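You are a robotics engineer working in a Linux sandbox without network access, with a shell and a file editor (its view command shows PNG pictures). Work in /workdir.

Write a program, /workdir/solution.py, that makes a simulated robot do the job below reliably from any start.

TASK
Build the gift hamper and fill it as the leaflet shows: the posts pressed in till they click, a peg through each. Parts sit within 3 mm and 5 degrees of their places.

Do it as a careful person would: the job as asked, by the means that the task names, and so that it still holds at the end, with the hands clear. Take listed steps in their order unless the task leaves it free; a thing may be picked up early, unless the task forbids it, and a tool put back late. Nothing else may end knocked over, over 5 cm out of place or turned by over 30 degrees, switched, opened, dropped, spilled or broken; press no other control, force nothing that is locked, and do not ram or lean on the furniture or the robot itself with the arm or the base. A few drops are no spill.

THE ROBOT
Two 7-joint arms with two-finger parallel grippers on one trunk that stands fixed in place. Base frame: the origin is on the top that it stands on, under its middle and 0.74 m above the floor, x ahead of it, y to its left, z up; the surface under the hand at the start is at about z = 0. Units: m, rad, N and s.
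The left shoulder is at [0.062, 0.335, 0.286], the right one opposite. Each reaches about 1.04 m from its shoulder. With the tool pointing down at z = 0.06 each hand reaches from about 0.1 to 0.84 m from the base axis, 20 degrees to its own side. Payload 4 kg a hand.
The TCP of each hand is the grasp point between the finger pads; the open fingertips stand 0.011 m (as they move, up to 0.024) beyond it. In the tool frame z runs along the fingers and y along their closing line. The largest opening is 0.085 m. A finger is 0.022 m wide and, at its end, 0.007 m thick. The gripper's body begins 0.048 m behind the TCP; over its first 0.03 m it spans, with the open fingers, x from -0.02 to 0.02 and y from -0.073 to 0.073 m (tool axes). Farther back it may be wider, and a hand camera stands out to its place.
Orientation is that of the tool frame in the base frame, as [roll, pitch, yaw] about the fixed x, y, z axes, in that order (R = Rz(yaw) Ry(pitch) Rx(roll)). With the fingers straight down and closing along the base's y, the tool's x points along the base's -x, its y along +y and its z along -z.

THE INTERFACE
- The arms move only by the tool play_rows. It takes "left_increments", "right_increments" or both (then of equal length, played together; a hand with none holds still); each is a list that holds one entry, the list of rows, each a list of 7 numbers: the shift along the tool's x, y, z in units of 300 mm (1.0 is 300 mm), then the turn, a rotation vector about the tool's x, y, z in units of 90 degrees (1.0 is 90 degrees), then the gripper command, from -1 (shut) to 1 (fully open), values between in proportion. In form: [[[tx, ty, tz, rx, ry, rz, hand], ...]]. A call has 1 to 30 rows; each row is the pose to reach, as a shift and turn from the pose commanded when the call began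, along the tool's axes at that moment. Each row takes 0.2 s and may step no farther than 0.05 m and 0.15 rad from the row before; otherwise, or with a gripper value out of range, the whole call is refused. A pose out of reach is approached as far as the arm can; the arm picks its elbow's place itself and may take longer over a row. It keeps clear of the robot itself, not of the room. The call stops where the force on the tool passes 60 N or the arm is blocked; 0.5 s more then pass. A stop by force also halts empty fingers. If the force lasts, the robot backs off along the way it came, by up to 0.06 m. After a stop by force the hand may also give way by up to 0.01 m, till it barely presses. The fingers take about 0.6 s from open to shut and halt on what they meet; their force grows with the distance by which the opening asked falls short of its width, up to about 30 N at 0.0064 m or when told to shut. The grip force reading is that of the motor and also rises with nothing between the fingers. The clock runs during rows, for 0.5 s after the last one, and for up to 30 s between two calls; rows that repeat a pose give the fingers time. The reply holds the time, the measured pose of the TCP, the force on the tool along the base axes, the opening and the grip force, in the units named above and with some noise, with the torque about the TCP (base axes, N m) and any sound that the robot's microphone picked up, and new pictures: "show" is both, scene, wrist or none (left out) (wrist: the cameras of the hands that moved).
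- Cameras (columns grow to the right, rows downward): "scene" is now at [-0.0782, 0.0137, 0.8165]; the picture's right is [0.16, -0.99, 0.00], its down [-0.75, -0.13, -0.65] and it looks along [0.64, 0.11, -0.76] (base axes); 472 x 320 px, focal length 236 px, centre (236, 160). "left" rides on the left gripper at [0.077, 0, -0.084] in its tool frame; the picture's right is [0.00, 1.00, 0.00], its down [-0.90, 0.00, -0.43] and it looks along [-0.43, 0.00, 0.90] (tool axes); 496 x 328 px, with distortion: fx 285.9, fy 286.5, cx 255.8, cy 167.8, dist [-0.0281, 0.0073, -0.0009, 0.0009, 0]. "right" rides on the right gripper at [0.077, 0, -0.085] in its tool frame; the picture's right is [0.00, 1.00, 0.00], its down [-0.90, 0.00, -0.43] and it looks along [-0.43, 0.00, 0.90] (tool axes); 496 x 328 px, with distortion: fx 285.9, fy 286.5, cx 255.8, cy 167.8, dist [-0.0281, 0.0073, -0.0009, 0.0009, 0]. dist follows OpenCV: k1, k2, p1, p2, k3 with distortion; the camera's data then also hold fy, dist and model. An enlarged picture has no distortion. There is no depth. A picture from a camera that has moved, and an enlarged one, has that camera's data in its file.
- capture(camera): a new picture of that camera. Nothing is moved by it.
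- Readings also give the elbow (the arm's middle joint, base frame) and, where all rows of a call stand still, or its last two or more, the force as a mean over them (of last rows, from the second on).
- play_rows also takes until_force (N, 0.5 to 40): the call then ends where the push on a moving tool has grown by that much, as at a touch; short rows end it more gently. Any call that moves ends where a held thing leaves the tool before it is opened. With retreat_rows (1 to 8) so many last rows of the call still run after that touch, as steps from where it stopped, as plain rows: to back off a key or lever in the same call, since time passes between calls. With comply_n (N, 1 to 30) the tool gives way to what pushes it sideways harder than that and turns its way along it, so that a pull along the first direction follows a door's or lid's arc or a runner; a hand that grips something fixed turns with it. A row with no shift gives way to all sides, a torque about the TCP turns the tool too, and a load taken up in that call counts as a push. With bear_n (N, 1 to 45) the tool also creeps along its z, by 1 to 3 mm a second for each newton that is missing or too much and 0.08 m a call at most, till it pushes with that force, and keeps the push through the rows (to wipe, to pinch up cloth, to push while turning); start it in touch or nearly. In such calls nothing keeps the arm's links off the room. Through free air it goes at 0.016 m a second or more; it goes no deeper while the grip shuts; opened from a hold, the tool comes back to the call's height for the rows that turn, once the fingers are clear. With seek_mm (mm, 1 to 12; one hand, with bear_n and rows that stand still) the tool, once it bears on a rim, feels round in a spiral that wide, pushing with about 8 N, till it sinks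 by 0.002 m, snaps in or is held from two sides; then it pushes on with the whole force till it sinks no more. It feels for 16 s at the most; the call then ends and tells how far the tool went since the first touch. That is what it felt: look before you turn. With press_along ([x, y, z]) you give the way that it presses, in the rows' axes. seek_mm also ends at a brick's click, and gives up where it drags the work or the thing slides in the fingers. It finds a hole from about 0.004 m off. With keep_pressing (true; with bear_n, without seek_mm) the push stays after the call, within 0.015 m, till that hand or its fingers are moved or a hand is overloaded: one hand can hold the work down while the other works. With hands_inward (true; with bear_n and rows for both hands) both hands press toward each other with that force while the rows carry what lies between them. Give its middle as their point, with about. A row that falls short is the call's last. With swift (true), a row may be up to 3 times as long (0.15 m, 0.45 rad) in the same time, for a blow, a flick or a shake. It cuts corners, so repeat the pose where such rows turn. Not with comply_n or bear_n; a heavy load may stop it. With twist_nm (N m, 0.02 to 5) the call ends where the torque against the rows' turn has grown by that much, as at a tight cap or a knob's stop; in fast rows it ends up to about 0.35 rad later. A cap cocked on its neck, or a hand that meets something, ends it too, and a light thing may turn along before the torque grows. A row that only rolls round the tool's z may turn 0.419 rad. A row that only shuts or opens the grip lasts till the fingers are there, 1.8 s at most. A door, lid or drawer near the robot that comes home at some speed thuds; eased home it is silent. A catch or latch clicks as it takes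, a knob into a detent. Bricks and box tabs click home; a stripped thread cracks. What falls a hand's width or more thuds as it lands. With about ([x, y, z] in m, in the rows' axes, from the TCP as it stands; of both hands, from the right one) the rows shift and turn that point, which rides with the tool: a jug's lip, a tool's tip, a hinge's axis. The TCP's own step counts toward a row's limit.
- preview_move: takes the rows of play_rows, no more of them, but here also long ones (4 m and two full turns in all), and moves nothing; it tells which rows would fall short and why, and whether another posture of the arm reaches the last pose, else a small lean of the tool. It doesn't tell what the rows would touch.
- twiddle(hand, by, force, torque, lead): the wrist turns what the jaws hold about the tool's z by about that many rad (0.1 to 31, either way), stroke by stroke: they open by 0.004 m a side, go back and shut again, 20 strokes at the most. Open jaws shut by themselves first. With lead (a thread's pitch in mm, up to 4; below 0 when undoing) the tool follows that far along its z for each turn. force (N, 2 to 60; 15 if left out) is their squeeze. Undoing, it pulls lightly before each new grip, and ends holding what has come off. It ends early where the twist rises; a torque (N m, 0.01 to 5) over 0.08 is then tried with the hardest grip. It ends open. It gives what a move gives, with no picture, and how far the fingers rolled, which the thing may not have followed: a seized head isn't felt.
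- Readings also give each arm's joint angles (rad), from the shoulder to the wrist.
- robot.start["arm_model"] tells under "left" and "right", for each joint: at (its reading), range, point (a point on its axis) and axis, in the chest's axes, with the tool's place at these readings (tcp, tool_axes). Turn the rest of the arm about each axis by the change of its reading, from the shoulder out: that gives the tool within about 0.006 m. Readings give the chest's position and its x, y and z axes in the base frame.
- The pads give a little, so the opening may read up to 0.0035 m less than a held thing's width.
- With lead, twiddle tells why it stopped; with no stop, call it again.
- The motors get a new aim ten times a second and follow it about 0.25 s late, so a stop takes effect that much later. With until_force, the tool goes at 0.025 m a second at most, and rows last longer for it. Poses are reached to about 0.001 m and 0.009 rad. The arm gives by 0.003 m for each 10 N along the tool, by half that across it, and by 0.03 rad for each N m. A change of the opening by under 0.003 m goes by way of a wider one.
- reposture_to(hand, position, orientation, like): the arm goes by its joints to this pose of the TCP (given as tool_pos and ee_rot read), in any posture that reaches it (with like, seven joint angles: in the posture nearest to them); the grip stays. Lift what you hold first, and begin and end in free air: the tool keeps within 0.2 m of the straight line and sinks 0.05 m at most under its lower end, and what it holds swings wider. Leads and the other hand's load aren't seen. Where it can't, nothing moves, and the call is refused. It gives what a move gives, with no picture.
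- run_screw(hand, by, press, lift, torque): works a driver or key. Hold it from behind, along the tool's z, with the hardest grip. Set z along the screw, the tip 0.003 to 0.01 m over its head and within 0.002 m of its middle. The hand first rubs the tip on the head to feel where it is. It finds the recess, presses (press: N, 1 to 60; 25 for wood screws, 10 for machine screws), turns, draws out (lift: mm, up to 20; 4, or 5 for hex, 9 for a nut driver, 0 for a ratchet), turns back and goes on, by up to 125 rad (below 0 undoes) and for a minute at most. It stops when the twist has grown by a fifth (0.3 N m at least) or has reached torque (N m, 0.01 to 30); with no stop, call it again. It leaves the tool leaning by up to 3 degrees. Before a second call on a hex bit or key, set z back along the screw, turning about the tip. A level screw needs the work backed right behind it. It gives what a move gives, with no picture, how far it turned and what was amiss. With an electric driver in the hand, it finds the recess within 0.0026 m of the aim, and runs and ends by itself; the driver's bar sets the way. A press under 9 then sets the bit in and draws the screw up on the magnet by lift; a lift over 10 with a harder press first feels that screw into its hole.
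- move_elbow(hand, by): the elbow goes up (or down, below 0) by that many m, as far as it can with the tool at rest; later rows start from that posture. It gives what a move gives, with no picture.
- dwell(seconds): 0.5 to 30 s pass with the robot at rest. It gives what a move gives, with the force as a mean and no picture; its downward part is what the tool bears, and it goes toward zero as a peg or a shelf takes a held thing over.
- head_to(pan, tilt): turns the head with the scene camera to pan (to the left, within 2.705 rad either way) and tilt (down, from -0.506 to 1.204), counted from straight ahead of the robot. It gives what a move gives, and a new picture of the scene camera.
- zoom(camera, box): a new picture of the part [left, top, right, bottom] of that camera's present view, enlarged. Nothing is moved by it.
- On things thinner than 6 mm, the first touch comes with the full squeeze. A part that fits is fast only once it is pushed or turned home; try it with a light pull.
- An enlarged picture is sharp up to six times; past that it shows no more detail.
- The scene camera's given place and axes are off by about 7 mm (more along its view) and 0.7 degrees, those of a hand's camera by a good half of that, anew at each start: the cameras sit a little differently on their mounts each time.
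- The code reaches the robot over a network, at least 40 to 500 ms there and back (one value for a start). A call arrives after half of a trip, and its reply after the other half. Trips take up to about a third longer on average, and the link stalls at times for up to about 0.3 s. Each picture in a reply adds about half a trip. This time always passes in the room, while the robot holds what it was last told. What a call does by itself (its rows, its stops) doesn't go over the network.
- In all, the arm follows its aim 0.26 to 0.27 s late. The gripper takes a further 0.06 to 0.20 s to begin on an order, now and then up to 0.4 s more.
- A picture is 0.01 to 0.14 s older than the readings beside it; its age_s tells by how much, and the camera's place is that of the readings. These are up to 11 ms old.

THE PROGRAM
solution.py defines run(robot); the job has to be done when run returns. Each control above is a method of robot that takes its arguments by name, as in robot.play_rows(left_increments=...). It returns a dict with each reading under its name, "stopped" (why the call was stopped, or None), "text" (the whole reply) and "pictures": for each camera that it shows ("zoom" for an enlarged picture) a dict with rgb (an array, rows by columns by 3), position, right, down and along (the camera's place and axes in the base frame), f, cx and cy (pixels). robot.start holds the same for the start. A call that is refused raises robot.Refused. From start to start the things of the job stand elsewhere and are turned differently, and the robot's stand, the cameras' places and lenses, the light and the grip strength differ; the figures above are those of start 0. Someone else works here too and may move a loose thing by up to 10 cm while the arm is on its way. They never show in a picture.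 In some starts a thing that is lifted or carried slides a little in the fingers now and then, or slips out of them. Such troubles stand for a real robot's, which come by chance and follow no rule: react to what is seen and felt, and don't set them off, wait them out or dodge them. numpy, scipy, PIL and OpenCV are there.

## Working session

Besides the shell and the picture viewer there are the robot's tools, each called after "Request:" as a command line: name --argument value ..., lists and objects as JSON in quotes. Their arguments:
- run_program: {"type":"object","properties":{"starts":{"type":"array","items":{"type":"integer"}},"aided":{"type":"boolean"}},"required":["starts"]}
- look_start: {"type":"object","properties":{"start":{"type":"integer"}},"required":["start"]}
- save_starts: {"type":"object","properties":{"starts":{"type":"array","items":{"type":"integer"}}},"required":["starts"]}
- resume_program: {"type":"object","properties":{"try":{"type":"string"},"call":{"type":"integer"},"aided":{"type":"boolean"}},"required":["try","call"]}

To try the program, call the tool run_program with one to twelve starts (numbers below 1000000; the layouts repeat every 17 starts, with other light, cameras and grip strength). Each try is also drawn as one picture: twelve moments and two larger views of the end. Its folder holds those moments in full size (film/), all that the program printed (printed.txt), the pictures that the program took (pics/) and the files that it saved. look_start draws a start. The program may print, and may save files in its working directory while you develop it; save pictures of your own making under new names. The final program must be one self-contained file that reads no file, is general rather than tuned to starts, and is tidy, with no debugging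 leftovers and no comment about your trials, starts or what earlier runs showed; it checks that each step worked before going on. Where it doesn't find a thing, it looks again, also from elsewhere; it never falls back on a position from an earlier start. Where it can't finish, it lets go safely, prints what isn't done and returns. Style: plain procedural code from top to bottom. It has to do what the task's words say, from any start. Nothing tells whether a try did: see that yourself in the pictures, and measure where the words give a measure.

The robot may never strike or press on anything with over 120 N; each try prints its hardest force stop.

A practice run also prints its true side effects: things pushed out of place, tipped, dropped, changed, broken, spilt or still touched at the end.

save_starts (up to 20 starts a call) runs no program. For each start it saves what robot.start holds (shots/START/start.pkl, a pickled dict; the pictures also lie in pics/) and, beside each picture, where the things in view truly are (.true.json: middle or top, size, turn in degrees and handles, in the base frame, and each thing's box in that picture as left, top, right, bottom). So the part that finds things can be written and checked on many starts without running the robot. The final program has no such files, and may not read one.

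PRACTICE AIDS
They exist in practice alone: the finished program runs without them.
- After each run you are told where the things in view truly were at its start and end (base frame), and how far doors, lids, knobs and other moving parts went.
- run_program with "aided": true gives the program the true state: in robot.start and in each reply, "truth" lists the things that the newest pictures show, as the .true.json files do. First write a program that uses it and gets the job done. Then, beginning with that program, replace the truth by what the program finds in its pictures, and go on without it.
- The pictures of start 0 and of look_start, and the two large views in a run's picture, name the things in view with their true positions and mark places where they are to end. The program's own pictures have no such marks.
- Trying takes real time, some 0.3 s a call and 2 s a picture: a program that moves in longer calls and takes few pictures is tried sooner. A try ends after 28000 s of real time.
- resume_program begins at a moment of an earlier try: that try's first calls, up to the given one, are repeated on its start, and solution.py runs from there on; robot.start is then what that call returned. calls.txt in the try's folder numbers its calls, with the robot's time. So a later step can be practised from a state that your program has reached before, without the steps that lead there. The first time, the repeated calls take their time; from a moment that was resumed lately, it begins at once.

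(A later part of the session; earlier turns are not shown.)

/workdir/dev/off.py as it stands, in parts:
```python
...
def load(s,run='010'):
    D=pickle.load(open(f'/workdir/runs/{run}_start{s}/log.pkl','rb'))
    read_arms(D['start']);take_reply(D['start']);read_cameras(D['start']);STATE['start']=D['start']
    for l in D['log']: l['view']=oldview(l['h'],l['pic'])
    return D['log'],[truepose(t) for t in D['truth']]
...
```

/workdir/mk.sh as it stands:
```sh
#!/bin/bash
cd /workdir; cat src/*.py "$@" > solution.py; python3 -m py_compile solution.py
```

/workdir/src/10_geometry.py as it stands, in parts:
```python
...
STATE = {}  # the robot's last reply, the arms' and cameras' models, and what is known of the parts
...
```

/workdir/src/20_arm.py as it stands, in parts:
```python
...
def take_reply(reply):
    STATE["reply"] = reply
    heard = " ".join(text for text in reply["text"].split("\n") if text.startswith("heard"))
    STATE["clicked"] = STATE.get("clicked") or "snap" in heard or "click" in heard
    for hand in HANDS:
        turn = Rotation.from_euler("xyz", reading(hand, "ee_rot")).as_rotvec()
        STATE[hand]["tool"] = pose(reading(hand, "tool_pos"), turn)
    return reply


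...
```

```bash
cd /workdir && cat src/65_plan.py src/68_steps.py src/70_sight.py
```

```text
# ---------------------------------------------------------------- choosing a grasp

HOVER = 0.06  # the hand comes and goes straight over this height
LEANS = (0, 0.12, -0.12, 0.25, -0.25, 0.45, -0.45)


def grasps(spots, width, spares, leans=LEANS, yaws=(0, np.pi), strain=4.0, best_lean=0.0):
    """Grasps in a part's frame. A spot is where the fingertips reach to (mm), with what it costs;
    the fingers close across each yaw, lean along it, and come open by each spare width."""
    found = []
    for (x, y, z, cost), yaw, lean, spare in itertools.product(spots, yaws, leans, spares):
        tips = pointing_down(np.array([x, y, z + 11 * abs(np.sin(lean))]) * MM, yaw, lean)
        found.append({"pose": tips @ pose((0, 0, -tip_length(width * MM))), "width": width * MM,
                      "opening": (width + spare) * MM,
                      "cost": cost + strain * abs(lean - best_lean) + 0.5 * (spare < spares[0])})
    return found


def tray_grasps(height):
    return (grasps([(0, y, height - 20, 0) for y in (-59, 59)], 6, (20, 8), LEANS[:5])
            + grasps([(x, 0, height - 20, 1.5) for x in (-77, 77)], 6, (20, 8), LEANS[:5], (np.pi / 2, -np.pi / 2)))


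def post_grasps():
    spots = [(x, 0, 1.2, abs(x - 20) / 40) for x in (-20, 0, 20, 42)]
    leans = (0.8, 0.65, 0.95, 0.5, 1.05, 0.35, 0, -0.35, -0.5)
    face_up = (grasps(spots, 34, (12, 5), leans, (np.pi,), 2.0, 0.8) + grasps(spots, 34, (12, 5), LEANS, (0,), 1.0, 3.0)
               + grasps([(80, 0, 1.2, 2.5)], 22, (12, 5), leans, (np.pi,), 2.0, 0.8))
    return face_up + [{**grasp, "pose": POST_OVER @ grasp["pose"]} for grasp in face_up]


POST_OVER = pose((0, 0, 12 * MM), (np.pi, 0, 0))
HALF_TURNS = [np.eye(4), flat(0, 0, 0, np.pi)]
JAR_TURNS = [flat(0, 0, 0, yaw) for yaw in np.arange(0, 2 * np.pi, np.pi / 8)]
BAR_GRASPS = grasps([(0, 0, 15.5, 0), (-15, 0, 15.5, 1), (15, 0, 15.5, 1)], 43, (14, 5), LEANS[:5], strain=8)
JAR_GRASPS = grasps([(0, 0, 32, 0)], 40, (14, 5), LEANS[:5], (np.pi / 2, -np.pi / 2), 8)
GRASPS = {
    "deep tray": tray_grasps(59),
    "shallow tray": tray_grasps(41),
    "long divider": grasps([(x, 0, 15, abs(x) / 20) for x in (0, -20, 20)], 4, (9,)),
    "short divider": grasps([(x, 0, 15, 0) for x in (-17, 17)], 4, (9,)),
    "plain divider": grasps([(x, 0, 11, abs(x) / 20) for x in (0, -20, 20)], 4, (9,)),
    "dark jar": JAR_GRASPS,
    "pale jar": JAR_GRASPS,
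    "red bar": BAR_GRASPS,
    "green bar": BAR_GRASPS,
    "blue bar": BAR_GRASPS,
    "lid": grasps([(0, 0, 14, 0)], 18, (14,), LEANS[:5], np.arange(4) * np.pi / 2),
    "post": post_grasps(),
    "rail": grasps([(x, 0, 2, abs(x) / 30) for x in (0, -20, 20, -45, 45)], 34, (12, 5)),
    "peg": grasps([(x, 0, 1.2, 0) for x in (-20, 20)], 9, (12, 5)),
}


def turns_of(kind):
    """The ways to turn a part that leave it as it was."""
    return JAR_TURNS if "jar" in kind else [np.eye(4), POST_OVER] if kind == "post" else HALF_TURNS


def effort(hand, target, opening, obstacles):
    """What it costs to bring the tool down to this pose; infinite where that cannot be done."""
    boxes, top = tool_boxes(opening), raised(target, HOVER)
    longest = max(stretch(hand, target), stretch(hand, top))
    if longest > REACH or lowest(target, boxes) < 0.5 * MM:
        return np.inf
    least = min(clearance(raised(target, height), boxes, obstacles) for height in (0, 0.01, 0.03, HOVER))
    if least < 0.2 * MM:
        return np.inf
    postures = [reachable(hand, place) for place in (target, top)]
    if any(angles is None for angles in postures):
        return np.inf
    return 400 * max(0, 0.003 - least) + 40 * max(0, longest - 0.7) + max(0, abs(postures[0][6]) - 2.2)


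def swayed(grasp, sway):
    """The grasp with the hand swung sideways about the lower fingertip."""
    tips = pose((0, np.sign(sway) * grasp["opening"] / 2, tip_length(grasp["width"])))
    return grasp["pose"] @ tips @ pose(turn=(sway, 0, 0)) @ inverse(tips)


def best_pick(hand, kind, place, grasp, others, sways, turns=None):
    """The cheapest way to take a part with this grasp: its cost, the part's turn and the hand's pose on it."""
    best = np.inf, None, None
    for sway, turn in itertools.product(sways, turns or turns_of(kind)):
        if 15 * abs(sway) < best[0]:
            aim = swayed(grasp, sway)
            cost = 15 * abs(sway) + effort(hand, place @ turn @ aim, grasp["opening"], others + [(kind, place)])
            best = min(best, (cost, turn, aim), key=lambda option: option[0])
    return best


def put_cost(hand, kind, goals, grasp, others):
    """The cost of bringing a part, so held, to each of these poses in turn, and of letting go at the last."""
    return max(effort(hand, goal @ grasp["pose"], grasp["width"] + RELEASE, others) for goal in goals)


def best_plan(kind, place, goals, others, sways=(0,), turns=None):
    """The cheapest hand and grasp that take a part from its place to the goals, or None."""
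    best, limit = None, np.inf
    for grasp, hand in itertools.product(sorted(GRASPS[kind], key=lambda grasp: grasp["cost"]), HANDS):
        cost = grasp["cost"]
        if cost < limit:
            cost += put_cost(hand, kind, goals, grasp, others)
        if cost < limit:
            pick, turn, aim = best_pick(hand, kind, place, grasp, others, sways, turns)
            if cost + pick < limit:
                limit = cost + pick
                best = {**grasp, "hand": hand, "turn": turn, "aim": aim, "cost": limit}
    return best


def free_spots(kind, place, others):
    """Poses on the table with room round them, the nearest first."""
    spots = [flat(x, y, 0, yaw) for x in (0.5, 0.57, 0.64, 0.71) for y in np.arange(-0.3, 0.6, 0.06)
             for yaw in np.arange(0, 2 * np.pi if kind == "post" else 1 if "jar" in kind else np.pi, np.pi / 2)]
    spots = [spot for spot in spots if clearance(spot, SHAPES[kind]["boxes"], others) > 0.03]
    return sorted(spots, key=lambda spot: apart(spot, place)[0] + 2 * abs(spot[0, 3] - 0.57))


def best_detour(kind, place, goals, others, limit):
    """A spot on the table from which the part goes to its goals better, and the plan that brings it there."""
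    best, sways = (None, None), (0, 0.08, -0.08, 0.16, -0.16, 0.24, -0.24)
    takers = [(grasp["cost"] + cost, hand, grasp, turn, aim) for grasp in GRASPS[kind] for hand in HANDS
              for cost, turn, aim in [best_pick(hand, kind, place, grasp, others, sways)] if cost < limit]
    givers = [(grasp["cost"] + put_cost(hand, kind, goals, grasp, others), hand, grasp)
              for grasp in GRASPS[kind] for hand in HANDS]
    takers, givers = (sorted(options, key=lambda option: option[0])[:12] for options in (takers, givers))
    for spot in free_spots(kind, place, others):
        if not takers or takers[0][0] / 2 + givers[0][0] + 0.2 > limit:
            break
        second = min(cost + best_pick(hand, kind, spot, grasp, others, (0,))[0] if cost < limit else np.inf
                     for cost, hand, grasp in givers)
        for (cost, hand, grasp, turn, aim), spin in itertools.product(takers, turns_of(kind)):
            if cost / 2 + second < limit:
                cost = (cost + put_cost(hand, kind, [spot @ spin], grasp, others)) / 2 + second
                if cost < limit:
                    limit, best = cost, (spot @ spin, {**grasp, "hand": hand, "turn": turn, "aim": aim, "cost": cost})
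    return best


# ---------------------------------------------------------------- the leaflet

RELEASE = 0.004  # the fingers open by this much to let go
RECESS, DEEP_FLOOR, DEEP_RIM, SHALLOW_FLOOR, SHALLOW_RIM, SHOULDER = 11, 20, 70, 74, 106, 156  # heights in the hamper


def step(kind, mate, x, y, z, way, turn=np.eye(4), drop=0.0, along=-UP):
    """A part, what it goes into, its seat in the plinth's frame, how far it slides to get there and
    along what, and how far above the seat it has to be let go."""
    return {"kind": kind, "mate": mate, "seat": flat(x * MM, y * MM, z * MM) @ turn, "way": way * MM,
            "drop": drop * MM, "along": np.array(along, float)}


ACROSS = flat(0, 0, 0, np.pi / 2)
UPRIGHT = pose((6 * MM, 0, 93 * MM), (0, -np.pi / 2, 0))
STEPS = [
    step("deep tray", "plinth", 0, 0, RECESS, 5),
    step("long divider", "deep tray", 0, 0, DEEP_FLOOR, 50),
    step("short divider", "deep tray", 0, 0, DEEP_FLOOR, 50, ACROSS),
    step("pale jar", "deep tray", -37.5, 28.5, DEEP_FLOOR, 50),
    step("dark jar", "deep tray", 37.5, 28.5, DEEP_FLOOR, 50),
    step("dark jar", "deep tray", -37.5, -28.5, DEEP_FLOOR, 50),
    step("pale jar", "deep tray", 37.5, -28.5, DEEP_FLOOR, 50),
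    step("shallow tray", "deep tray", 0, 0, DEEP_RIM - 5, 5),
    step("plain divider", "shallow tray", -25.3, 0, SHALLOW_FLOOR, 32, ACROSS),
    step("plain divider", "shallow tray", 25.3, 0, SHALLOW_FLOOR, 32, ACROSS),
    step("red bar", "shallow tray", -50.7, 0, SHALLOW_FLOOR, 32, ACROSS, drop=17.5),
    step("green bar", "shallow tray", 0, 0, SHALLOW_FLOOR, 32, ACROSS, drop=11.5),
    step("blue bar", "shallow tray", 50.7, 0, SHALLOW_FLOOR, 32, ACROSS, drop=17.5),
    step("lid", "shallow tray", 0, 0, SHALLOW_RIM - 5, 5),
    step("post", "plinth", -POST_X, 0, 4, 12, UPRIGHT),
    step("post", "plinth", POST_X, 0, 4, 12, UPRIGHT),
    step("rail", "post", 0, 0, SHOULDER, 34),
    step("peg", "post", -POST_X, 0, SHOULDER + 14.7, 31, along=(1, 0, 0)),
    step("peg", "post", POST_X, 0, SHOULDER + 14.7, 31, along=(-1, 0, 0)),
]


# ---------------------------------------------------------------- keeping track of the parts

LARGE = ("plinth", "deep tray", "shallow tray", "lid", "rack", "rail", "post", "red bar", "green bar", "blue bar")
SMALL = ("dark jar", "pale jar", "peg")
OUTSIDE = ("plinth", "deep tray", "shallow tray", "lid", "post", "rail")  # what shows of the hamper
LOOKOUTS = ([("right", pointing_down((0.58, y, 0.34), 0, 0.38)) for y in (0.0, -0.28)]
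            + [("left", pointing_down((0.58, y, 0.34), 0, 0.38)) for y in (0.52, 0.26)],
            [("right", pointing_down((0.6, y, 0.25), 0, 0.25)) for y in (-0.38, -0.14)]
            + [("left", pointing_down((0.6, y, 0.25), 0, 0.25)) for y in (0.6, 0.38, 0.12)])


def first_survey(robot):
    """Looks the table over, finds the parts, and finds how the cameras sit on the hands."""
    find_stands(as_view("scene", robot.start["pictures"]["scene"]))
    views = []
    for hand, place in LOOKOUTS[0][2], LOOKOUTS[0][0]:
        repose(robot, hand, place)
    for hand, place in LOOKOUTS[0]:
        follow(robot, hand, line(tool(hand), place) + [place])
        views.append(look(robot, hand))
    for view in views[::2]:
        read_mat(view)
        seat_camera(view)
    detect(views, LARGE)
    found = [part for part in STATE["parts"] if part["pose"] is not None and part["kind"] in LARGE]
    for part, place in zip(found, fit_mounts([(part["kind"], part["pose"]) for part in found], views)):
        part["pose"] = place
    detect(views, SMALL)
    detect_dividers(views)
    STATE["working"] = "left"


def survey(robot, lookouts):
    """Looks the table over again: forgets what is no longer there, and seeks what is missing."""
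    views = []
    for hand, place in lookouts:
        travel(robot, hand, place)
        set_opening(robot, hand, FULL_OPENING)
        views.append(look(robot, hand))
    for part in STATE["parts"]:
        if part["pose"] is not None and not part["built"] and part["kind"] != "stand":
            if any(visible(part["kind"], part["pose"], view, scenery(part)) > 0.5 for view in views):
                if judge(part["kind"], part["pose"], views, scenery(part))[1] < 0.15:
                    part["pose"] = None
    if built():
        find_hamper(views)
    detect(views, LARGE)
    detect(views, SMALL)
    detect_dividers(views)


def seen_well(kind, place, support, view, others):
    return support > 0.55 or support > 0.35 and colour_match(kind, place, view, others) > 0.4


def sight(robot, hand, part, spread):
    """Measures a loose part anew; it counts as missing if it is not there."""
    kind, others = part["kind"], scenery(part)
    view = look(robot, hand, (kind, part["pose"]))
    place, support = fit(kind, part["pose"], [view], level(spread, 10 * spread), others)
    if not seen_well(kind, place, support, view, others):
        part["pose"] = None
        raise Setback(f"the {kind} is not where it was")
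    part["pose"] = place


def fit_simply(kind, place, view, spreads, others, frame=None):
    """The fit with the narrowest of the spreads, unless a wider one explains the picture clearly better."""
    best = None, -1
    for spread in spreads:
        found = fit(kind, place, [view], spread, others, frame)
        if found[1] > best[1] + 0.07:
            best = found
    return best


def sight_load(robot, hand):
    """Measures how the part lies in the fingers; returns the picture, with the part masked."""
    view, kind = look(robot, hand), STATE[hand]["held"]["kind"]
    bare = {**view, "blockers": view["blockers"][:1]}
    pads = view["tool"] @ pose((0, 0, tip_length(reading(hand, "opening")) - 0.007))
    swing_of = 0.5 if "divider" in kind else 15  # a divider is seen on edge, which hides its swing
    spreads = [(0.0007, 0.0004, 0.0004, 0.004, 0.005, 0.004)] + [
        (slide, 0.0004, slide, 0.008, swing_of * slide, 0.006) for slide in (0.002, 0.006)]
    place, support = fit_simply(kind, load_pose(hand), bare, spreads, scenery(), pads)
    if not seen_well(kind, place, support, bare, []):
        raise Setback(f"the {kind} does not lie in the fingers as it should")
    STATE[hand]["in hand"] = inverse(view["tool"]) @ place
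    view["blockers"] = blockers(hand, view["tool"])
    view["clear"] = cv2.erode(unexplained(view, []), np.ones((7, 7)))
    return view


def built(*kinds):
    return [part for part in STATE["parts"] if part["built"] and (part["kind"] in kinds or not kinds)]


def hamper():
    return built("plinth")[0]["pose"]


def put_hamper(place):
    for part in built():
        part["pose"] = place @ part["seat"]


def add_to_hamper(part, seat):
    """Notes the part as built in, and draws the hamper's shape anew."""
    part.update(built=True, seat=seat)
    put_hamper(hamper())
    pieces = [(SHAPES[piece["kind"]], piece["seat"]) for piece in built(*OUTSIDE)]
    boxes = np.concatenate([np.sort(apply(at, model["boxes"]), 1) for model, at in pieces])
    SHAPES["hamper"] = {"boxes": boxes, "corners": corners(boxes.min((0, 1)), boxes.max((0, 1))),
                        **{key: np.concatenate([apply(at, model[key]) for model, at in pieces])
                           for key in ("points", "skin")},
                        **{key: np.concatenate([model[key] @ at[:3, :3].T for model, at in pieces])
                           for key in ("tangents", "outward")}}


def level_hamper():
    return flat(*hamper()[:2, 3], 0, yaw_of(hamper()))


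def find_hamper(views):
    """Seeks the hamper round its last place, if it is no longer there."""
    view = max(views, key=lambda view: visible("hamper", hamper(), view) - apart(view["tool"], hamper())[0])
    others = scenery(*built(*OUTSIDE))
    place, support = fit("hamper", level_hamper(), [view], level(0.004, 0.03), others)
    if support < 0.6:
        shifts = np.linspace(-0.1, 0.1, 9)
        starts = [moved(level_hamper(), (x, y, 0)) @ flat(0, 0, 0, yaw)
                  for x in shifts for y in shifts for yaw in (-0.25, 0, 0.25)]
        fits = [fit("hamper", start, [view], level(0.01, 0.09)) for start in starts if visible("hamper", start, view) > 0.6]
        place, support = max(fits + [(place, support)], key=lambda result: result[1])
    if support > 0.45:
        put_hamper(place)


def sight_hamper(views, spread):
    """Measures the hamper anew as a whole."""
    place, support = fit("hamper", level_hamper(), views, (spread, spread, 0.0005, 0.002, 0.002, 6 * spread),
                         scenery(*built(*OUTSIDE)))
    if support < 0.55:
        raise Setback("the hamper is not where it was")
    put_hamper(place)


def overview(robot, hand, target):
    """A picture of the hamper from over a pose of the hand, or as little turned from it as the arm allows."""
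    for turn in (0, 0.5, -0.5, 1, -1, np.pi / 2, -np.pi / 2, np.pi):
        place = hamper() @ flat(0, 0, 0, turn) @ inverse(hamper()) @ target @ pose((0.025, 0, 0))
        place = lifted(hand, place, max(target[2, 3] + 0.1, 0.2))
        if reachable(hand, place) is not None and clearance(place, tool_boxes(FULL_OPENING), scenery()) > 0.01:
            travel(robot, hand, place)
            set_opening(robot, hand, FULL_OPENING)
            return look(robot, hand, ("hamper", hamper()), ("hamper", raised(hamper(), 0.06)))
    raise Setback("the arm cannot look at the hamper")


def sight_seat(views, job):
    """Where the step's part has to go, by the very parts that it goes into."""
    mates = built(job["mate"])
    if job["kind"] == "peg":
        mates = [min(mates, key=lambda mate: apart(mate["seat"], job["seat"])[0])]
    spread = (0.0007, 0.0007, 0.0004, 0.001, 0.001, 0.005)
    places = [fit(mate["kind"], mate["pose"], views, spread, scenery(mate))[0] for mate in mates]
    if job["kind"] == "rail":
        first, second = (apply(place, POST_TOP) for place in places)
        way = (second - first) * np.sign((second - first) @ hamper()[:3, 0])
        return flat(*(first + second)[:2] / 2, (hamper() @ job["seat"])[2, 3], np.arctan2(way[1], way[0]))
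    return places[0] @ inverse(mates[0]["seat"]) @ job["seat"]


def sight_seated(robot, hand, part, job, target):
    """Measures a part that was let go in its seat; returns how far its farthest corner is from its place."""
    kind = part["kind"]
    if "divider" in kind:
        target = hamper() @ ACROSS @ inverse(hamper()) @ target
    view = overview(robot, hand, target)
    sight_hamper([view], 0.002)
    seat = hamper() @ job["seat"]
    spreads = [(0.001, 0.001, 0.0004, 0.003, 0.003, 0.008), (0.002, 0.002, 0.003, 0.03, 0.03, 0.02)]
    results = [fit_simply(kind, start, view, spreads, scenery(part)) for start in (seat, part["pose"])]
    place, support = results[results[1][1] > results[0][1] + 0.07]
    if not seen_well(kind, place, support, view, scenery(part)):
        part["pose"] = None
        raise Setback(f"the {kind} is not seen in its place")
    part["pose"], bounds = place, SHAPES[kind]["corners"]
    return norm(apply(place, bounds) - apply(seat, bounds), 1).max()
```

```bash
cd /workdir && cat src/80_handle.py src/90_main.py dev/tail.py dev/x2.py dev/brief.sh
```

```text
# ---------------------------------------------------------------- taking and putting down

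def load_pose(hand):
    return tool(hand) @ STATE[hand]["in hand"]


def holding_at(hand, place):
    """The tool's pose that has the held part at this pose."""
    return place @ inverse(STATE[hand]["in hand"])


def shift_to(robot, hand, target):
    follow(robot, hand, line(tool(hand), target, 0.015) + [target])


def line_up(robot, hand, target, points, tolerance, way=UP):
    """Moves to the target till these points of the tool's frame are in their places, seen along the way."""
    for attempt in range(10):
        shift_to(robot, hand, between(tool(hand), target, 0.7 if attempt else 1))
        miss = norm(np.cross(apply(tool(hand), points) - apply(target, points), way), 1).max()
        if miss < tolerance * (1 + attempt / 6):
            break


def feel(robot, hand, shift, force, step=0.002):
    """Moves by the shift, gently, till it meets this force; tells whether it did."""
    rows = line(tool(hand), moved(tool(hand), shift), max(step, norm(shift) / 28))
    return bool(play(robot, hand, rows, until_force=force)["stopped"])


def seek(robot, hand, way, width=2):
    """Feels round on a rim till the held part sinks in."""
    along = (tool(hand)[:3, :3].T @ way).tolist()
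    play(robot, hand, [tool(hand)] * 3, bear_n=8, press_along=along, seek_mm=width)


def grip(robot, part, plan):
    """Comes down on the part, measuring it on the way, and shuts the fingers on it."""
    hand, kind = plan["hand"], part["kind"]
    part["pose"] = part["pose"] @ plan["turn"]
    set_opening(robot, hand, plan["opening"])
    travel(robot, hand, raised(part["pose"] @ plan["aim"], HOVER))
    sight(robot, hand, part, 0.004)
    tips = apply(part["pose"] @ plan["aim"], (0, 0, tip_length(plan["width"])))
    depth = min(0.03, apply(part["pose"], SHAPES[kind]["corners"])[:, 2].max() - tips[2] + 0.011)
    shift_to(robot, hand, raised(part["pose"] @ plan["aim"], depth))
    sight(robot, hand, part, 0.0015)
    aim = part["pose"] @ plan["aim"]
    line_up(robot, hand, raised(aim, depth), [(0, 0, 0.02), (0.04, 0, 0.02)], 0.0007)
    if feel(robot, hand, (aim - tool(hand))[2, 3] * UP, 5, 0.003):
        if (tool(hand) - aim)[2, 3] > 0.003:
            raise Setback(f"the fingers met something over the {kind}")
        shift_to(robot, hand, raised(tool(hand), 0.0008))
    set_opening(robot, hand, 0.0)
    if not -0.004 < reading(hand, "opening") - plan["width"] < 0.004 or reading(hand, "opening") < 0.002:
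        set_opening(robot, hand, plan["opening"])
        raise Setback(f"the fingers did not close on the {kind}")
    in_hand = inverse(plan["pose"])
    in_hand[[0, 2], 3] += (inverse(tool(hand)) @ aim)[[0, 2], 3]
    STATE[hand].update({"held": part, "in hand": in_hand, "width": plan["width"], "planned": in_hand})


def take(robot, part, plan):
    """Grips the part, lifts it and measures it in the hand."""
    hand = plan["hand"]
    grip(robot, part, plan)
    low, top = raised(tool(hand), 0.02), raised(part["pose"] @ plan["aim"], HOVER)
    follow(robot, hand, line(tool(hand), low, 0.007) + line(low, top, 0.015) + [top])
    sight_load(robot, hand)


def let_go(robot, hand):
    """Opens the fingers a little and draws the hand up and away."""
    part = STATE[hand]["held"]
    part["pose"], STATE[hand]["held"] = load_pose(hand), None
    set_opening(robot, hand, STATE[hand]["width"] + RELEASE)
    low, top = raised(tool(hand), 0.02), lifted(hand, tool(hand), tool(hand)[2, 3] + HOVER)
    follow(robot, hand, line(tool(hand), low, 0.01) + line(low, top, 0.02))


def set_down(robot, hand, spot):
    """Puts the held part down on the table, or back in the rack."""
    part = STATE[hand]["held"]
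    travel(robot, hand, raised(holding_at(hand, spot), 0.04))
    try:
        sight_load(robot, hand)
        height = 0.011
    except Setback:
        height = 0.04
    points = apply(STATE[hand]["in hand"], SHAPES[part["kind"]]["corners"])
    line_up(robot, hand, raised(holding_at(hand, spot), height), points, 0.0004 if "divider" in part["kind"] else 0.002)
    feel(robot, hand, -(height + 0.002) * UP, 3, 0.0015)
    if "divider" in part["kind"] and (load_pose(hand) - spot)[2, 3] > 0.003:
        seek(robot, hand, -UP, 3)
    let_go(robot, hand)
    part["pose"] = spot


def put_aside(robot, hand):
    """Sets the held part down where it came from, or else on a free spot."""
    part, others = STATE[hand]["held"], scenery()
    kind, grasp = part["kind"], {"pose": inverse(STATE[hand]["in hand"]), "width": STATE[hand]["width"]}
    spots = [part["pose"]] * (not on_hamper(part)) + free_spots(kind, load_pose(hand), others)
    for spot, turn in itertools.product(spots, turns_of(kind)):
        if put_cost(hand, kind, [raised(spot @ turn, 0.002)], grasp, others) < 3:
            return set_down(robot, hand, spot @ turn)
    raise Setback(f"there is no room to put the {kind} down")


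def on_hamper(part):
    return clearance(part["pose"], SHAPES[part["kind"]]["boxes"], [("hamper", hamper())]) < 0.003 < part["pose"][2, 3]


# ---------------------------------------------------------------- seating

def goals_of(job):
    """The poses through which the part is led at the end, in the base frame."""
    seat, way = raised(hamper() @ job["seat"], job["drop"]), hamper()[:3, :3] @ job["along"]
    return [seat] if job["along"][2] else [moved(seat, -way * part * job["way"]) for part in (1, 0.5, 0)]


def aim_at_seat(robot, hand, job, views):
    """Brings the held part just before its seat; returns the seat's pose."""
    kind, way = job["kind"], hamper()[:3, :3] @ job["along"]
    before = pose(-way * (job["way"] + 0.0015))
    for move, height in ((travel, 0.035), (shift_to, 0.003)):
        if np.any(np.array(apart(STATE[hand]["in hand"], STATE[hand]["planned"])) > (0.004, 0.06)):
            grasp = {"pose": inverse(STATE[hand]["in hand"]), "width": STATE[hand]["width"]}
            if put_cost(hand, kind, [raised(goal, 0.001) for goal in goals_of(job)], grasp, scenery()) == np.inf:
                raise Setback(f"the {kind} has slid too far in the fingers")
        move(robot, hand, raised(holding_at(hand, before @ hamper() @ job["seat"]), height))
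        views = views + [sight_load(robot, hand)]
    sight_hamper(views, 0.001)
    seat = sight_seat(views, job)
    points = apply(STATE[hand]["in hand"], SHAPES[kind]["corners"])
    tolerance = 0.0007 if "jar" in kind or "bar" in kind or kind == "peg" else 0.0004
    line_up(robot, hand, holding_at(hand, before @ seat), points, tolerance, way)
    return seat


def slide_in(robot, hand, job, seat, may_seek):
    """Pushes the held part to its seat; tells whether it got there."""
    kind, way = job["kind"], hamper()[:3, :3] @ job["along"]
    beyond = 0 if job["drop"] or kind == "peg" else 0.0015
    entered, home = job["way"] - job["drop"] - 0.0015, 0.004 if kind == "post" else 0.0015

    def left():
        return (seat - load_pose(hand))[:3, 3] @ way - job["drop"]

    feel(robot, hand, way * (left() - entered + 0.002), 3, 0.001)
    if left() > entered and may_seek:
        seek(robot, hand, way)
    for attempt in range(4):
        if left() > entered:
            return False
        if attempt % 2 and kind in ("peg", "rail", "post"):
            seek(robot, hand, way)
        feel(robot, hand, way * (left() + beyond), 6)
        if left() < home:
            return True
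    return False


def seat_part(robot, hand, job, views):
    """Brings the held part into its seat and lets go."""
    kind, way = job["kind"], hamper()[:3, :3] @ job["along"]
    for attempt in range(5):
        seat = aim_at_seat(robot, hand, job, views)
        start = tool(hand)
        if slide_in(robot, hand, job, seat, attempt > 1):
            break
        if "divider" in kind and apart(start, tool(hand))[0] > 0.01:
            break  # drawn back, a divider that has caught in its grooves would lift the tray
        shift_to(robot, hand, moved(tool(hand), way * ((start - tool(hand))[:3, 3] @ way - 0.005)))
    else:
        raise Setback(f"the {kind} did not go in")
    if kind == "post" and not STATE["clicked"]:
        feel(robot, hand, way * 0.01, 28, 0.001)
    let_go(robot, hand)


def press_on(robot, point, force, travel_most):
    """Presses down on a point with the shut fingertips, by so far at most; returns the height that they got to."""
    options = [(effort(hand, raised(target, 0.008), 0.0, scenery()) + 3 * lean, hand, target)
               for hand in HANDS for yaw in yaw_of(hamper()) + np.arange(4) * np.pi / 2 for lean in (0, 0.15, 0.3)
               for target in [pointing_down(point, yaw, lean) @ pose((0, 0, -tip_length(0.0)))]]
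    cost, hand, target = min(options, key=lambda option: option[0])
    if cost == np.inf:
        raise Setback("no hand can press there")
    set_opening(robot, hand, 0.0)
    travel(robot, hand, raised(target, 0.03))
    line_up(robot, hand, raised(target, 0.006), [(0, 0, 0.02)], 0.0008)
    feel(robot, hand, -0.006 * UP - travel_most * UP, force, 0.001)
    reached = point[2] + (tool(hand) - target)[2, 3]
    shift_to(robot, hand, raised(target, 0.03))
    return reached


def touch_up(robot, part, job):
    """Moves a part that is in its seat, but not quite home, the rest of the way."""
    kind, seat = part["kind"], hamper() @ job["seat"]
    if kind == "peg":
        plan = best_plan(kind, part["pose"], [part["pose"], seat], scenery(part), turns=[np.eye(4)])
        if plan is None:
            raise Setback("the peg cannot be gripped again")
        grip(robot, part, plan)
        way = hamper()[:3, 0]
        feel(robot, plan["hand"], way * ((seat - load_pose(plan["hand"]))[:3, 3] @ way), 15, 0.001)
        let_go(robot, plan["hand"])
    elif "divider" in kind or "bar" in kind or kind == "rail":
        length, _, height = SHAPES[kind]["corners"].max(0)
        ends = apply(part["pose"], [(side * (length - 0.034), 0, height) for side in (-1, 1)])
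        point = ends[ends[:, 2].argmax()]
        press_on(robot, point, 8, point[2] - seat[2, 3] - height + 0.002)


def click_home(robot, part, job):
    """Presses on the post's top, unless it has clicked already."""
    if not STATE["clicked"]:
        reached = press_on(robot, apply(part["pose"], POST_TOP), 35, 0.016)
        if not STATE["clicked"] and reached > apply(job["seat"], POST_TOP)[2] + 0.001:
            raise Setback("the post did not click home")


# ---------------------------------------------------------------- the job

TRIES = 6


def loose(kind):
    return [part for part in STATE["parts"] if part["kind"] == kind and not part["built"] and part["pose"] is not None]


def take_off(robot, part):
    """Lifts a part that sits amiss off the hamper, and puts it on the table."""
    plan = best_plan(part["kind"], part["pose"], [part["pose"]], scenery(part))
    if plan is None:
        raise Setback(f"the {part['kind']} cannot be lifted off the hamper")
    take(robot, part, plan)
    put_aside(robot, plan["hand"])


def choose(robot, job):
    """A part for the step and the plan to take it by; it is first moved on the table if that helps."""
    kind, goals = job["kind"], goals_of(job)
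    for part in loose(kind):
        if on_hamper(part):
            take_off(robot, part)
    if not loose(kind):
        raise Setback(f"no {kind} was found")
    sways = (0, 0.04, -0.04, 0.08, -0.08) if "divider" in kind else (0,)
    plans = [(part, best_plan(kind, part["pose"], goals, scenery(part), sways)) for part in loose(kind)]
    part, plan = min(plans, key=lambda option: option[1]["cost"] if option[1] else 99 + option[0]["pose"][0, 3])
    if (plan is None or plan["cost"] > 2) and "divider" not in kind:
        spot, first = best_detour(kind, part["pose"], goals, scenery(part), plan["cost"] - 1 if plan else 20)
        if first:
            take(robot, part, first)
            set_down(robot, first["hand"], spot)
            plan = best_plan(kind, part["pose"], goals, scenery(part))
    if plan is None:
        raise Setback(f"no way was found to take the {kind}")
    return part, plan


def do_step(robot, job):
    """Fetches the step's part, seats it, and checks that it sits in its place."""
    part, plan = choose(robot, job)
    hand, target = plan["hand"], goals_of(job)[0] @ plan["pose"]
    views = [overview(robot, hand, target)]
    sight_hamper(views, 0.003)
    take(robot, part, plan)
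    STATE["clicked"] = False
    seat_part(robot, hand, job, views)
    for attempt in range(4):
        miss = sight_seated(robot, hand, part, job, target)
        if job["kind"] == "post":
            click_home(robot, part, job)
        if job["kind"] == "post" or miss < (0.0018 if job["kind"] == "peg" else 0.003):
            return add_to_hamper(part, job["seat"])
        if attempt < 3:
            touch_up(robot, part, job)
    raise Setback(f"the {job['kind']} does not sit in its place")


def recover(robot, attempt):
    """Empties the hands and looks the table over again, each time from other places."""
    for hand in HANDS:
        if STATE[hand]["held"]:
            put_aside(robot, hand)
    survey(robot, LOOKOUTS[attempt % 2])


def begin(robot):
    """Finds the parts and takes the plinth as the hamper's base."""
    read_arms(robot.start)
    take_reply(robot.start)
    read_cameras(robot.start)
    STATE["parts"] = [{"kind": kind, "pose": None, "built": False}
                      for kind in ["plinth", "rack"] + [job["kind"] for job in STEPS]]
    first_survey(robot)
    if missing_parts():
        survey(robot, LOOKOUTS[1])
    plinth = STATE["parts"][0]
    if plinth["pose"] is None:
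        raise Setback("the plinth was not found")
    if plinth["pose"][:2, 0] @ (-1, 1) < 0:
        plinth["pose"] = plinth["pose"] @ HALF_TURNS[1]
    add_to_hamper(plinth, np.eye(4))


def persist(robot, job):
    """Tries a step till it has worked; tells whether it has."""
    for attempt in range(TRIES):
        try:
            if attempt:
                recover(robot, attempt - 1)
            do_step(robot, job)
            return True
        except (Setback, robot.Refused) as setback:
            print(f"Setback with the {job['kind']}: {setback}.")
    return False


def withdraw(robot):
    """Puts down what the hands still hold, and takes them away from the work."""
    for hand in HANDS:
        try:
            if STATE[hand]["held"]:
                put_aside(robot, hand)
            if STATE["working"] == hand:
                travel(robot, hand, PARKED[hand])
        except (Setback, robot.Refused) as setback:
            print(f"The {hand} hand could not withdraw: {setback}.")


def run(robot):
    STATE["working"] = None
    to_do = list(STEPS)
    try:
        begin(robot)
        while to_do and persist(robot, to_do[0]):
            to_do.pop(0)
    except (Setback, robot.Refused) as setback:
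        print(f"The work could not begin: {setback}.")
    withdraw(robot)
    print("Not done: " + ", ".join(job["kind"] for job in to_do) + "." if to_do else "The hamper is built and filled.")


# ================= development instrumentation
import pickle, traceback, time as _time
np.set_printoptions(suppress=True, linewidth=220)
_LOG = open("log.txt", "w"); _FITS = []; _N = [0]; _VIEWS = {}; _SNAP = {}; _CALLS = []
def L(*a): print(*a, file=_LOG, flush=True)
def V6(d): return f"{(d[:3,3]*1000).round(2)} {(turn_of(d)*1000).round(1)}"
class _Proxy:
    def __init__(s, r): s.r = r; s.start = r.start; s.Refused = r.Refused
    def __getattr__(s, name):
        def f(**k):
            h = k.get("hand") or k.get("camera") or ("left" if "left_increments" in k else "right")
            try: r = getattr(s.r, name)(**k)
            except s.r.Refused as e:
                L("   REFUSED", name, e); raise
            _N[0] += 1
            if name in ("zoom", "capture"): L(f"   #{_N[0]} {name} {h} {k.get('box')}"); return r
            rows = k.get(h + "_increments", [[]])[0]
            extra = [l for l in r["text"].split("\n") if l and not l.startswith(("left_", "right_", "chest", "head", "time", "left joints", "right joints"))]
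            extra = [l.replace("the force on the tool changed by as much as was asked; the commanded pose now lies on the row's line, as far along as the tool got", "UF") for l in extra]
            _CALLS.append((name, k, {a: b for a, b in r.items() if a not in ("pictures", "text")}))
            opts = {a: (np.round(b, 2).tolist()) for a, b in k.items() if "incre" not in a and a not in ("hand", "like", "position", "orientation", "show")}
            if h in HANDS:
              L(f"   #{_N[0]} t={r['time']:.0f} {h[0]} n={len(rows)}", opts or "", (np.array(r[h+'_tool_pos'])*1000).round(1), "F", r[h+"_force"], "T", r[h+"_ft_torque"], f"o={r[h+'_opening']*1000:.1f}/{r[h+'_grasp_force']:.0f} j3={r[h+'_joint angles'][2]:.2f}", *extra)
            return r
        return f
_look = look
def look(robot, hand, *things):
    v = _look(robot, hand, *things); v["n"] = _N[0]
    _VIEWS[v["n"]] = {k: (x.astype(np.uint8) if k == "image" else x) for k, x in v.items()}
    return v
_fit = fit; _QUIET = [0]
def fit(kind, place, views, spread, others=(), frame=None):
    p, su = _fit(kind, place, views, spread, others, frame)
    if not _QUIET[0] and "n" in views[0]:
        cm = colour_match(kind, p, views[0], list(others)) if "colour" in SHAPES[kind] else 1
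        L(f"  fit[{len(_FITS)}] {kind} v{[v['n'] for v in views]} su={su:.2f} col={cm:.2f} d={V6(inverse(place) @ p)} at {(p[:3,3]*1000).round(1)}")
        _FITS.append(dict(kind=kind, start=place, pose=p, views=[v["n"] for v in views], blockers=[v["blockers"] for v in views], others=list(others), spread=spread, frame=frame, shape=SHAPES[kind] if kind == "hamper" else None))
    return p, su
def _quiet(f):
    def g(*a, **k):
        _QUIET[0] += 1
        try: return f(*a, **k)
        finally: _QUIET[0] -= 1
    return g
detect, detect_dividers, fit_mounts, seat_camera, judge, find_hamper = map(_quiet, (detect, detect_dividers, fit_mounts, seat_camera, judge, find_hamper))
def _traced(f):
    def g(*a, **k):
        L(" >", f.__name__, *[x["kind"] for x in a if isinstance(x, dict) and "kind" in x],
          *[f"{x['hand']} cost={x['cost']:.1f} open={x['opening']*1000:.0f} grasp={V6(x['pose'])}" for x in a if isinstance(x, dict) and "aim" in x])
        try: return f(*a, **k)
        except Setback as e:
            L(" ! SETBACK in", f.__name__, e); raise
    return g
for _n in ("take", "seat_part", "set_down", "let_go", "survey", "recover", "slide_in", "aim_at_seat", "touch_up", "press_on", "take_off", "put_aside", "choose", "overview", "click_home", "withdraw"):
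    if _n in globals(): globals()[_n] = _traced(globals()[_n])
_line_up = line_up
def line_up(robot, hand, target, *a):
    _line_up(robot, hand, target, *a)
    L("  lined up", V6(inverse(target) @ tool(hand)))
_sight_seated = sight_seated
def sight_seated(robot, hand, part, job, target):
    m = _sight_seated(robot, hand, part, job, target)
    L(f" SEATED {part['kind']} miss={m*1000:.1f}", V6(inverse(hamper() @ job["seat"]) @ part["pose"])); return m
_sight_load = sight_load
def sight_load(robot, hand):
    b = STATE[hand]["in hand"]; v = _sight_load(robot, hand)
    L(f" LOAD moved {apart(b, STATE[hand]['in hand'])[0]*1000:.1f}mm {apart(b, STATE[hand]['in hand'])[1]*1000:.0f}mrad", V6(inverse(b) @ STATE[hand]["in hand"])); return v
_survey = survey
def survey(robot, lookouts):
    L("  missing before", [p["kind"] for p in missing_parts()])
    _survey(robot, lookouts)
    L("  missing after", [p["kind"] for p in missing_parts()])
_do_step = do_step
def do_step(robot, job):
    n = [j is job for j in ALL_STEPS].index(True)
    L(f"STEP {n} {job['kind']} call {_N[0]} cpu {_time.process_time():.0f}")
    _SNAP.setdefault(n, (_N[0], pickle.dumps({k: v for k, v in STATE.items() if k != "reply"})))
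    return _do_step(robot, job)
ALL_STEPS = list(STEPS)
_run = run
def run(robot):
    robot = _Proxy(robot)
    try:
        dev_run(robot) if "dev_run" in globals() else _run(robot)
    except Exception:
        L(traceback.format_exc()); print(traceback.format_exc()[-100:])
    L("END call", _N[0], "cpu", _time.process_time())
    pickle.dump(dict(calls=_CALLS, fits=_FITS, views=_VIEWS, snap=_SNAP, state={k: v for k, v in STATE.items() if k != "reply"}), open("log.pkl", "wb"))

_first_survey = first_survey
def first_survey(robot):
    repose(robot, "right", pointing_down((0.42, -0.17, 0.3), 0, -0.55))
    p = robot.zoom(camera="right", box=[70, 40, 450, 291])["pictures"]["zoom"]
    cv2.imwrite("leaf.png", np.asarray(p["rgb"])[..., ::-1])
    _first_survey(robot)
#!/bin/bash
# brief.sh run from to : the seating part of the steps
awk -v a="STEP $2 " -v b="STEP $(($3+1)) " 'index($0,a)==1{f=1} index($0,b)==1{f=0} f' /workdir/runs/$1/log.txt | awk '/^STEP|> take|SETBACK|REFUSED/{print; next} /> slide_in/{g=1} /> aim_at|> take/{g=0} /lined up/{l=$0} g&&!/zoom|> let_go|> check/{ if(/slide_in/) print l; else print} /> take|^STEP/{g=0}' | sed 's/ j3=[-0-9.]*//; s/  */ /g' | cut -c1-${4:-250}
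```

```bash
cd /workdir && export OMP_NUM_THREADS=1 OPENBLAS_NUM_THREADS=1 && python3 - <<'E'
import pickle
d=pickle.load(open('runs/014_start5/log.pkl','rb'))
import collections
c=collections.Counter(str(x[2].get('heard','<none>')) for x in d['calls'])
print(c)
print([k for k in d['calls'][5][2]])
E
grep -h -o "heard.*" runs/*/log.txt | sort | uniq -c | sort -rn | head
```

```text
Counter({'<none>': 498, 'snap': 2})
['stopped', 'time', 'left_tool_pos', 'left_ee_rot', 'left_force', 'left_ft_torque', 'left_opening', 'left_grasp_force', 'left_joint angles', 'left_elbow', 'right_tool_pos', 'right_ee_rot', 'right_force', 'right_ft_torque', 'right_opening', 'right_grasp_force', 'right_joint angles', 'right_elbow', "right joints allow a turn about the tool's z of", 'chest position', 'chest axes', 'head pan, tilt']
      2 heard: snap
```

```bash
cd /workdir && python3 - <<'E'
import re
p='src/20_arm.py'; s=open(p).read()
s=s.replace('''    heard = " ".join(text for text in reply["text"].split("\\n") if text.startswith("heard"))
    STATE["clicked"] = STATE.get("clicked") or "snap" in heard or "click" in heard
''','''    STATE["clicked"] = STATE.get("clicked") or any(sound in str(reply.get("heard")) for sound in ("snap", "click"))
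''')
open(p,'w').write(s)
E
./mk.sh dev/tail.py dev/x2.py && cp -r src /workdir/dev/src_bak_$(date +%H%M)
```

```text
(no output)
```

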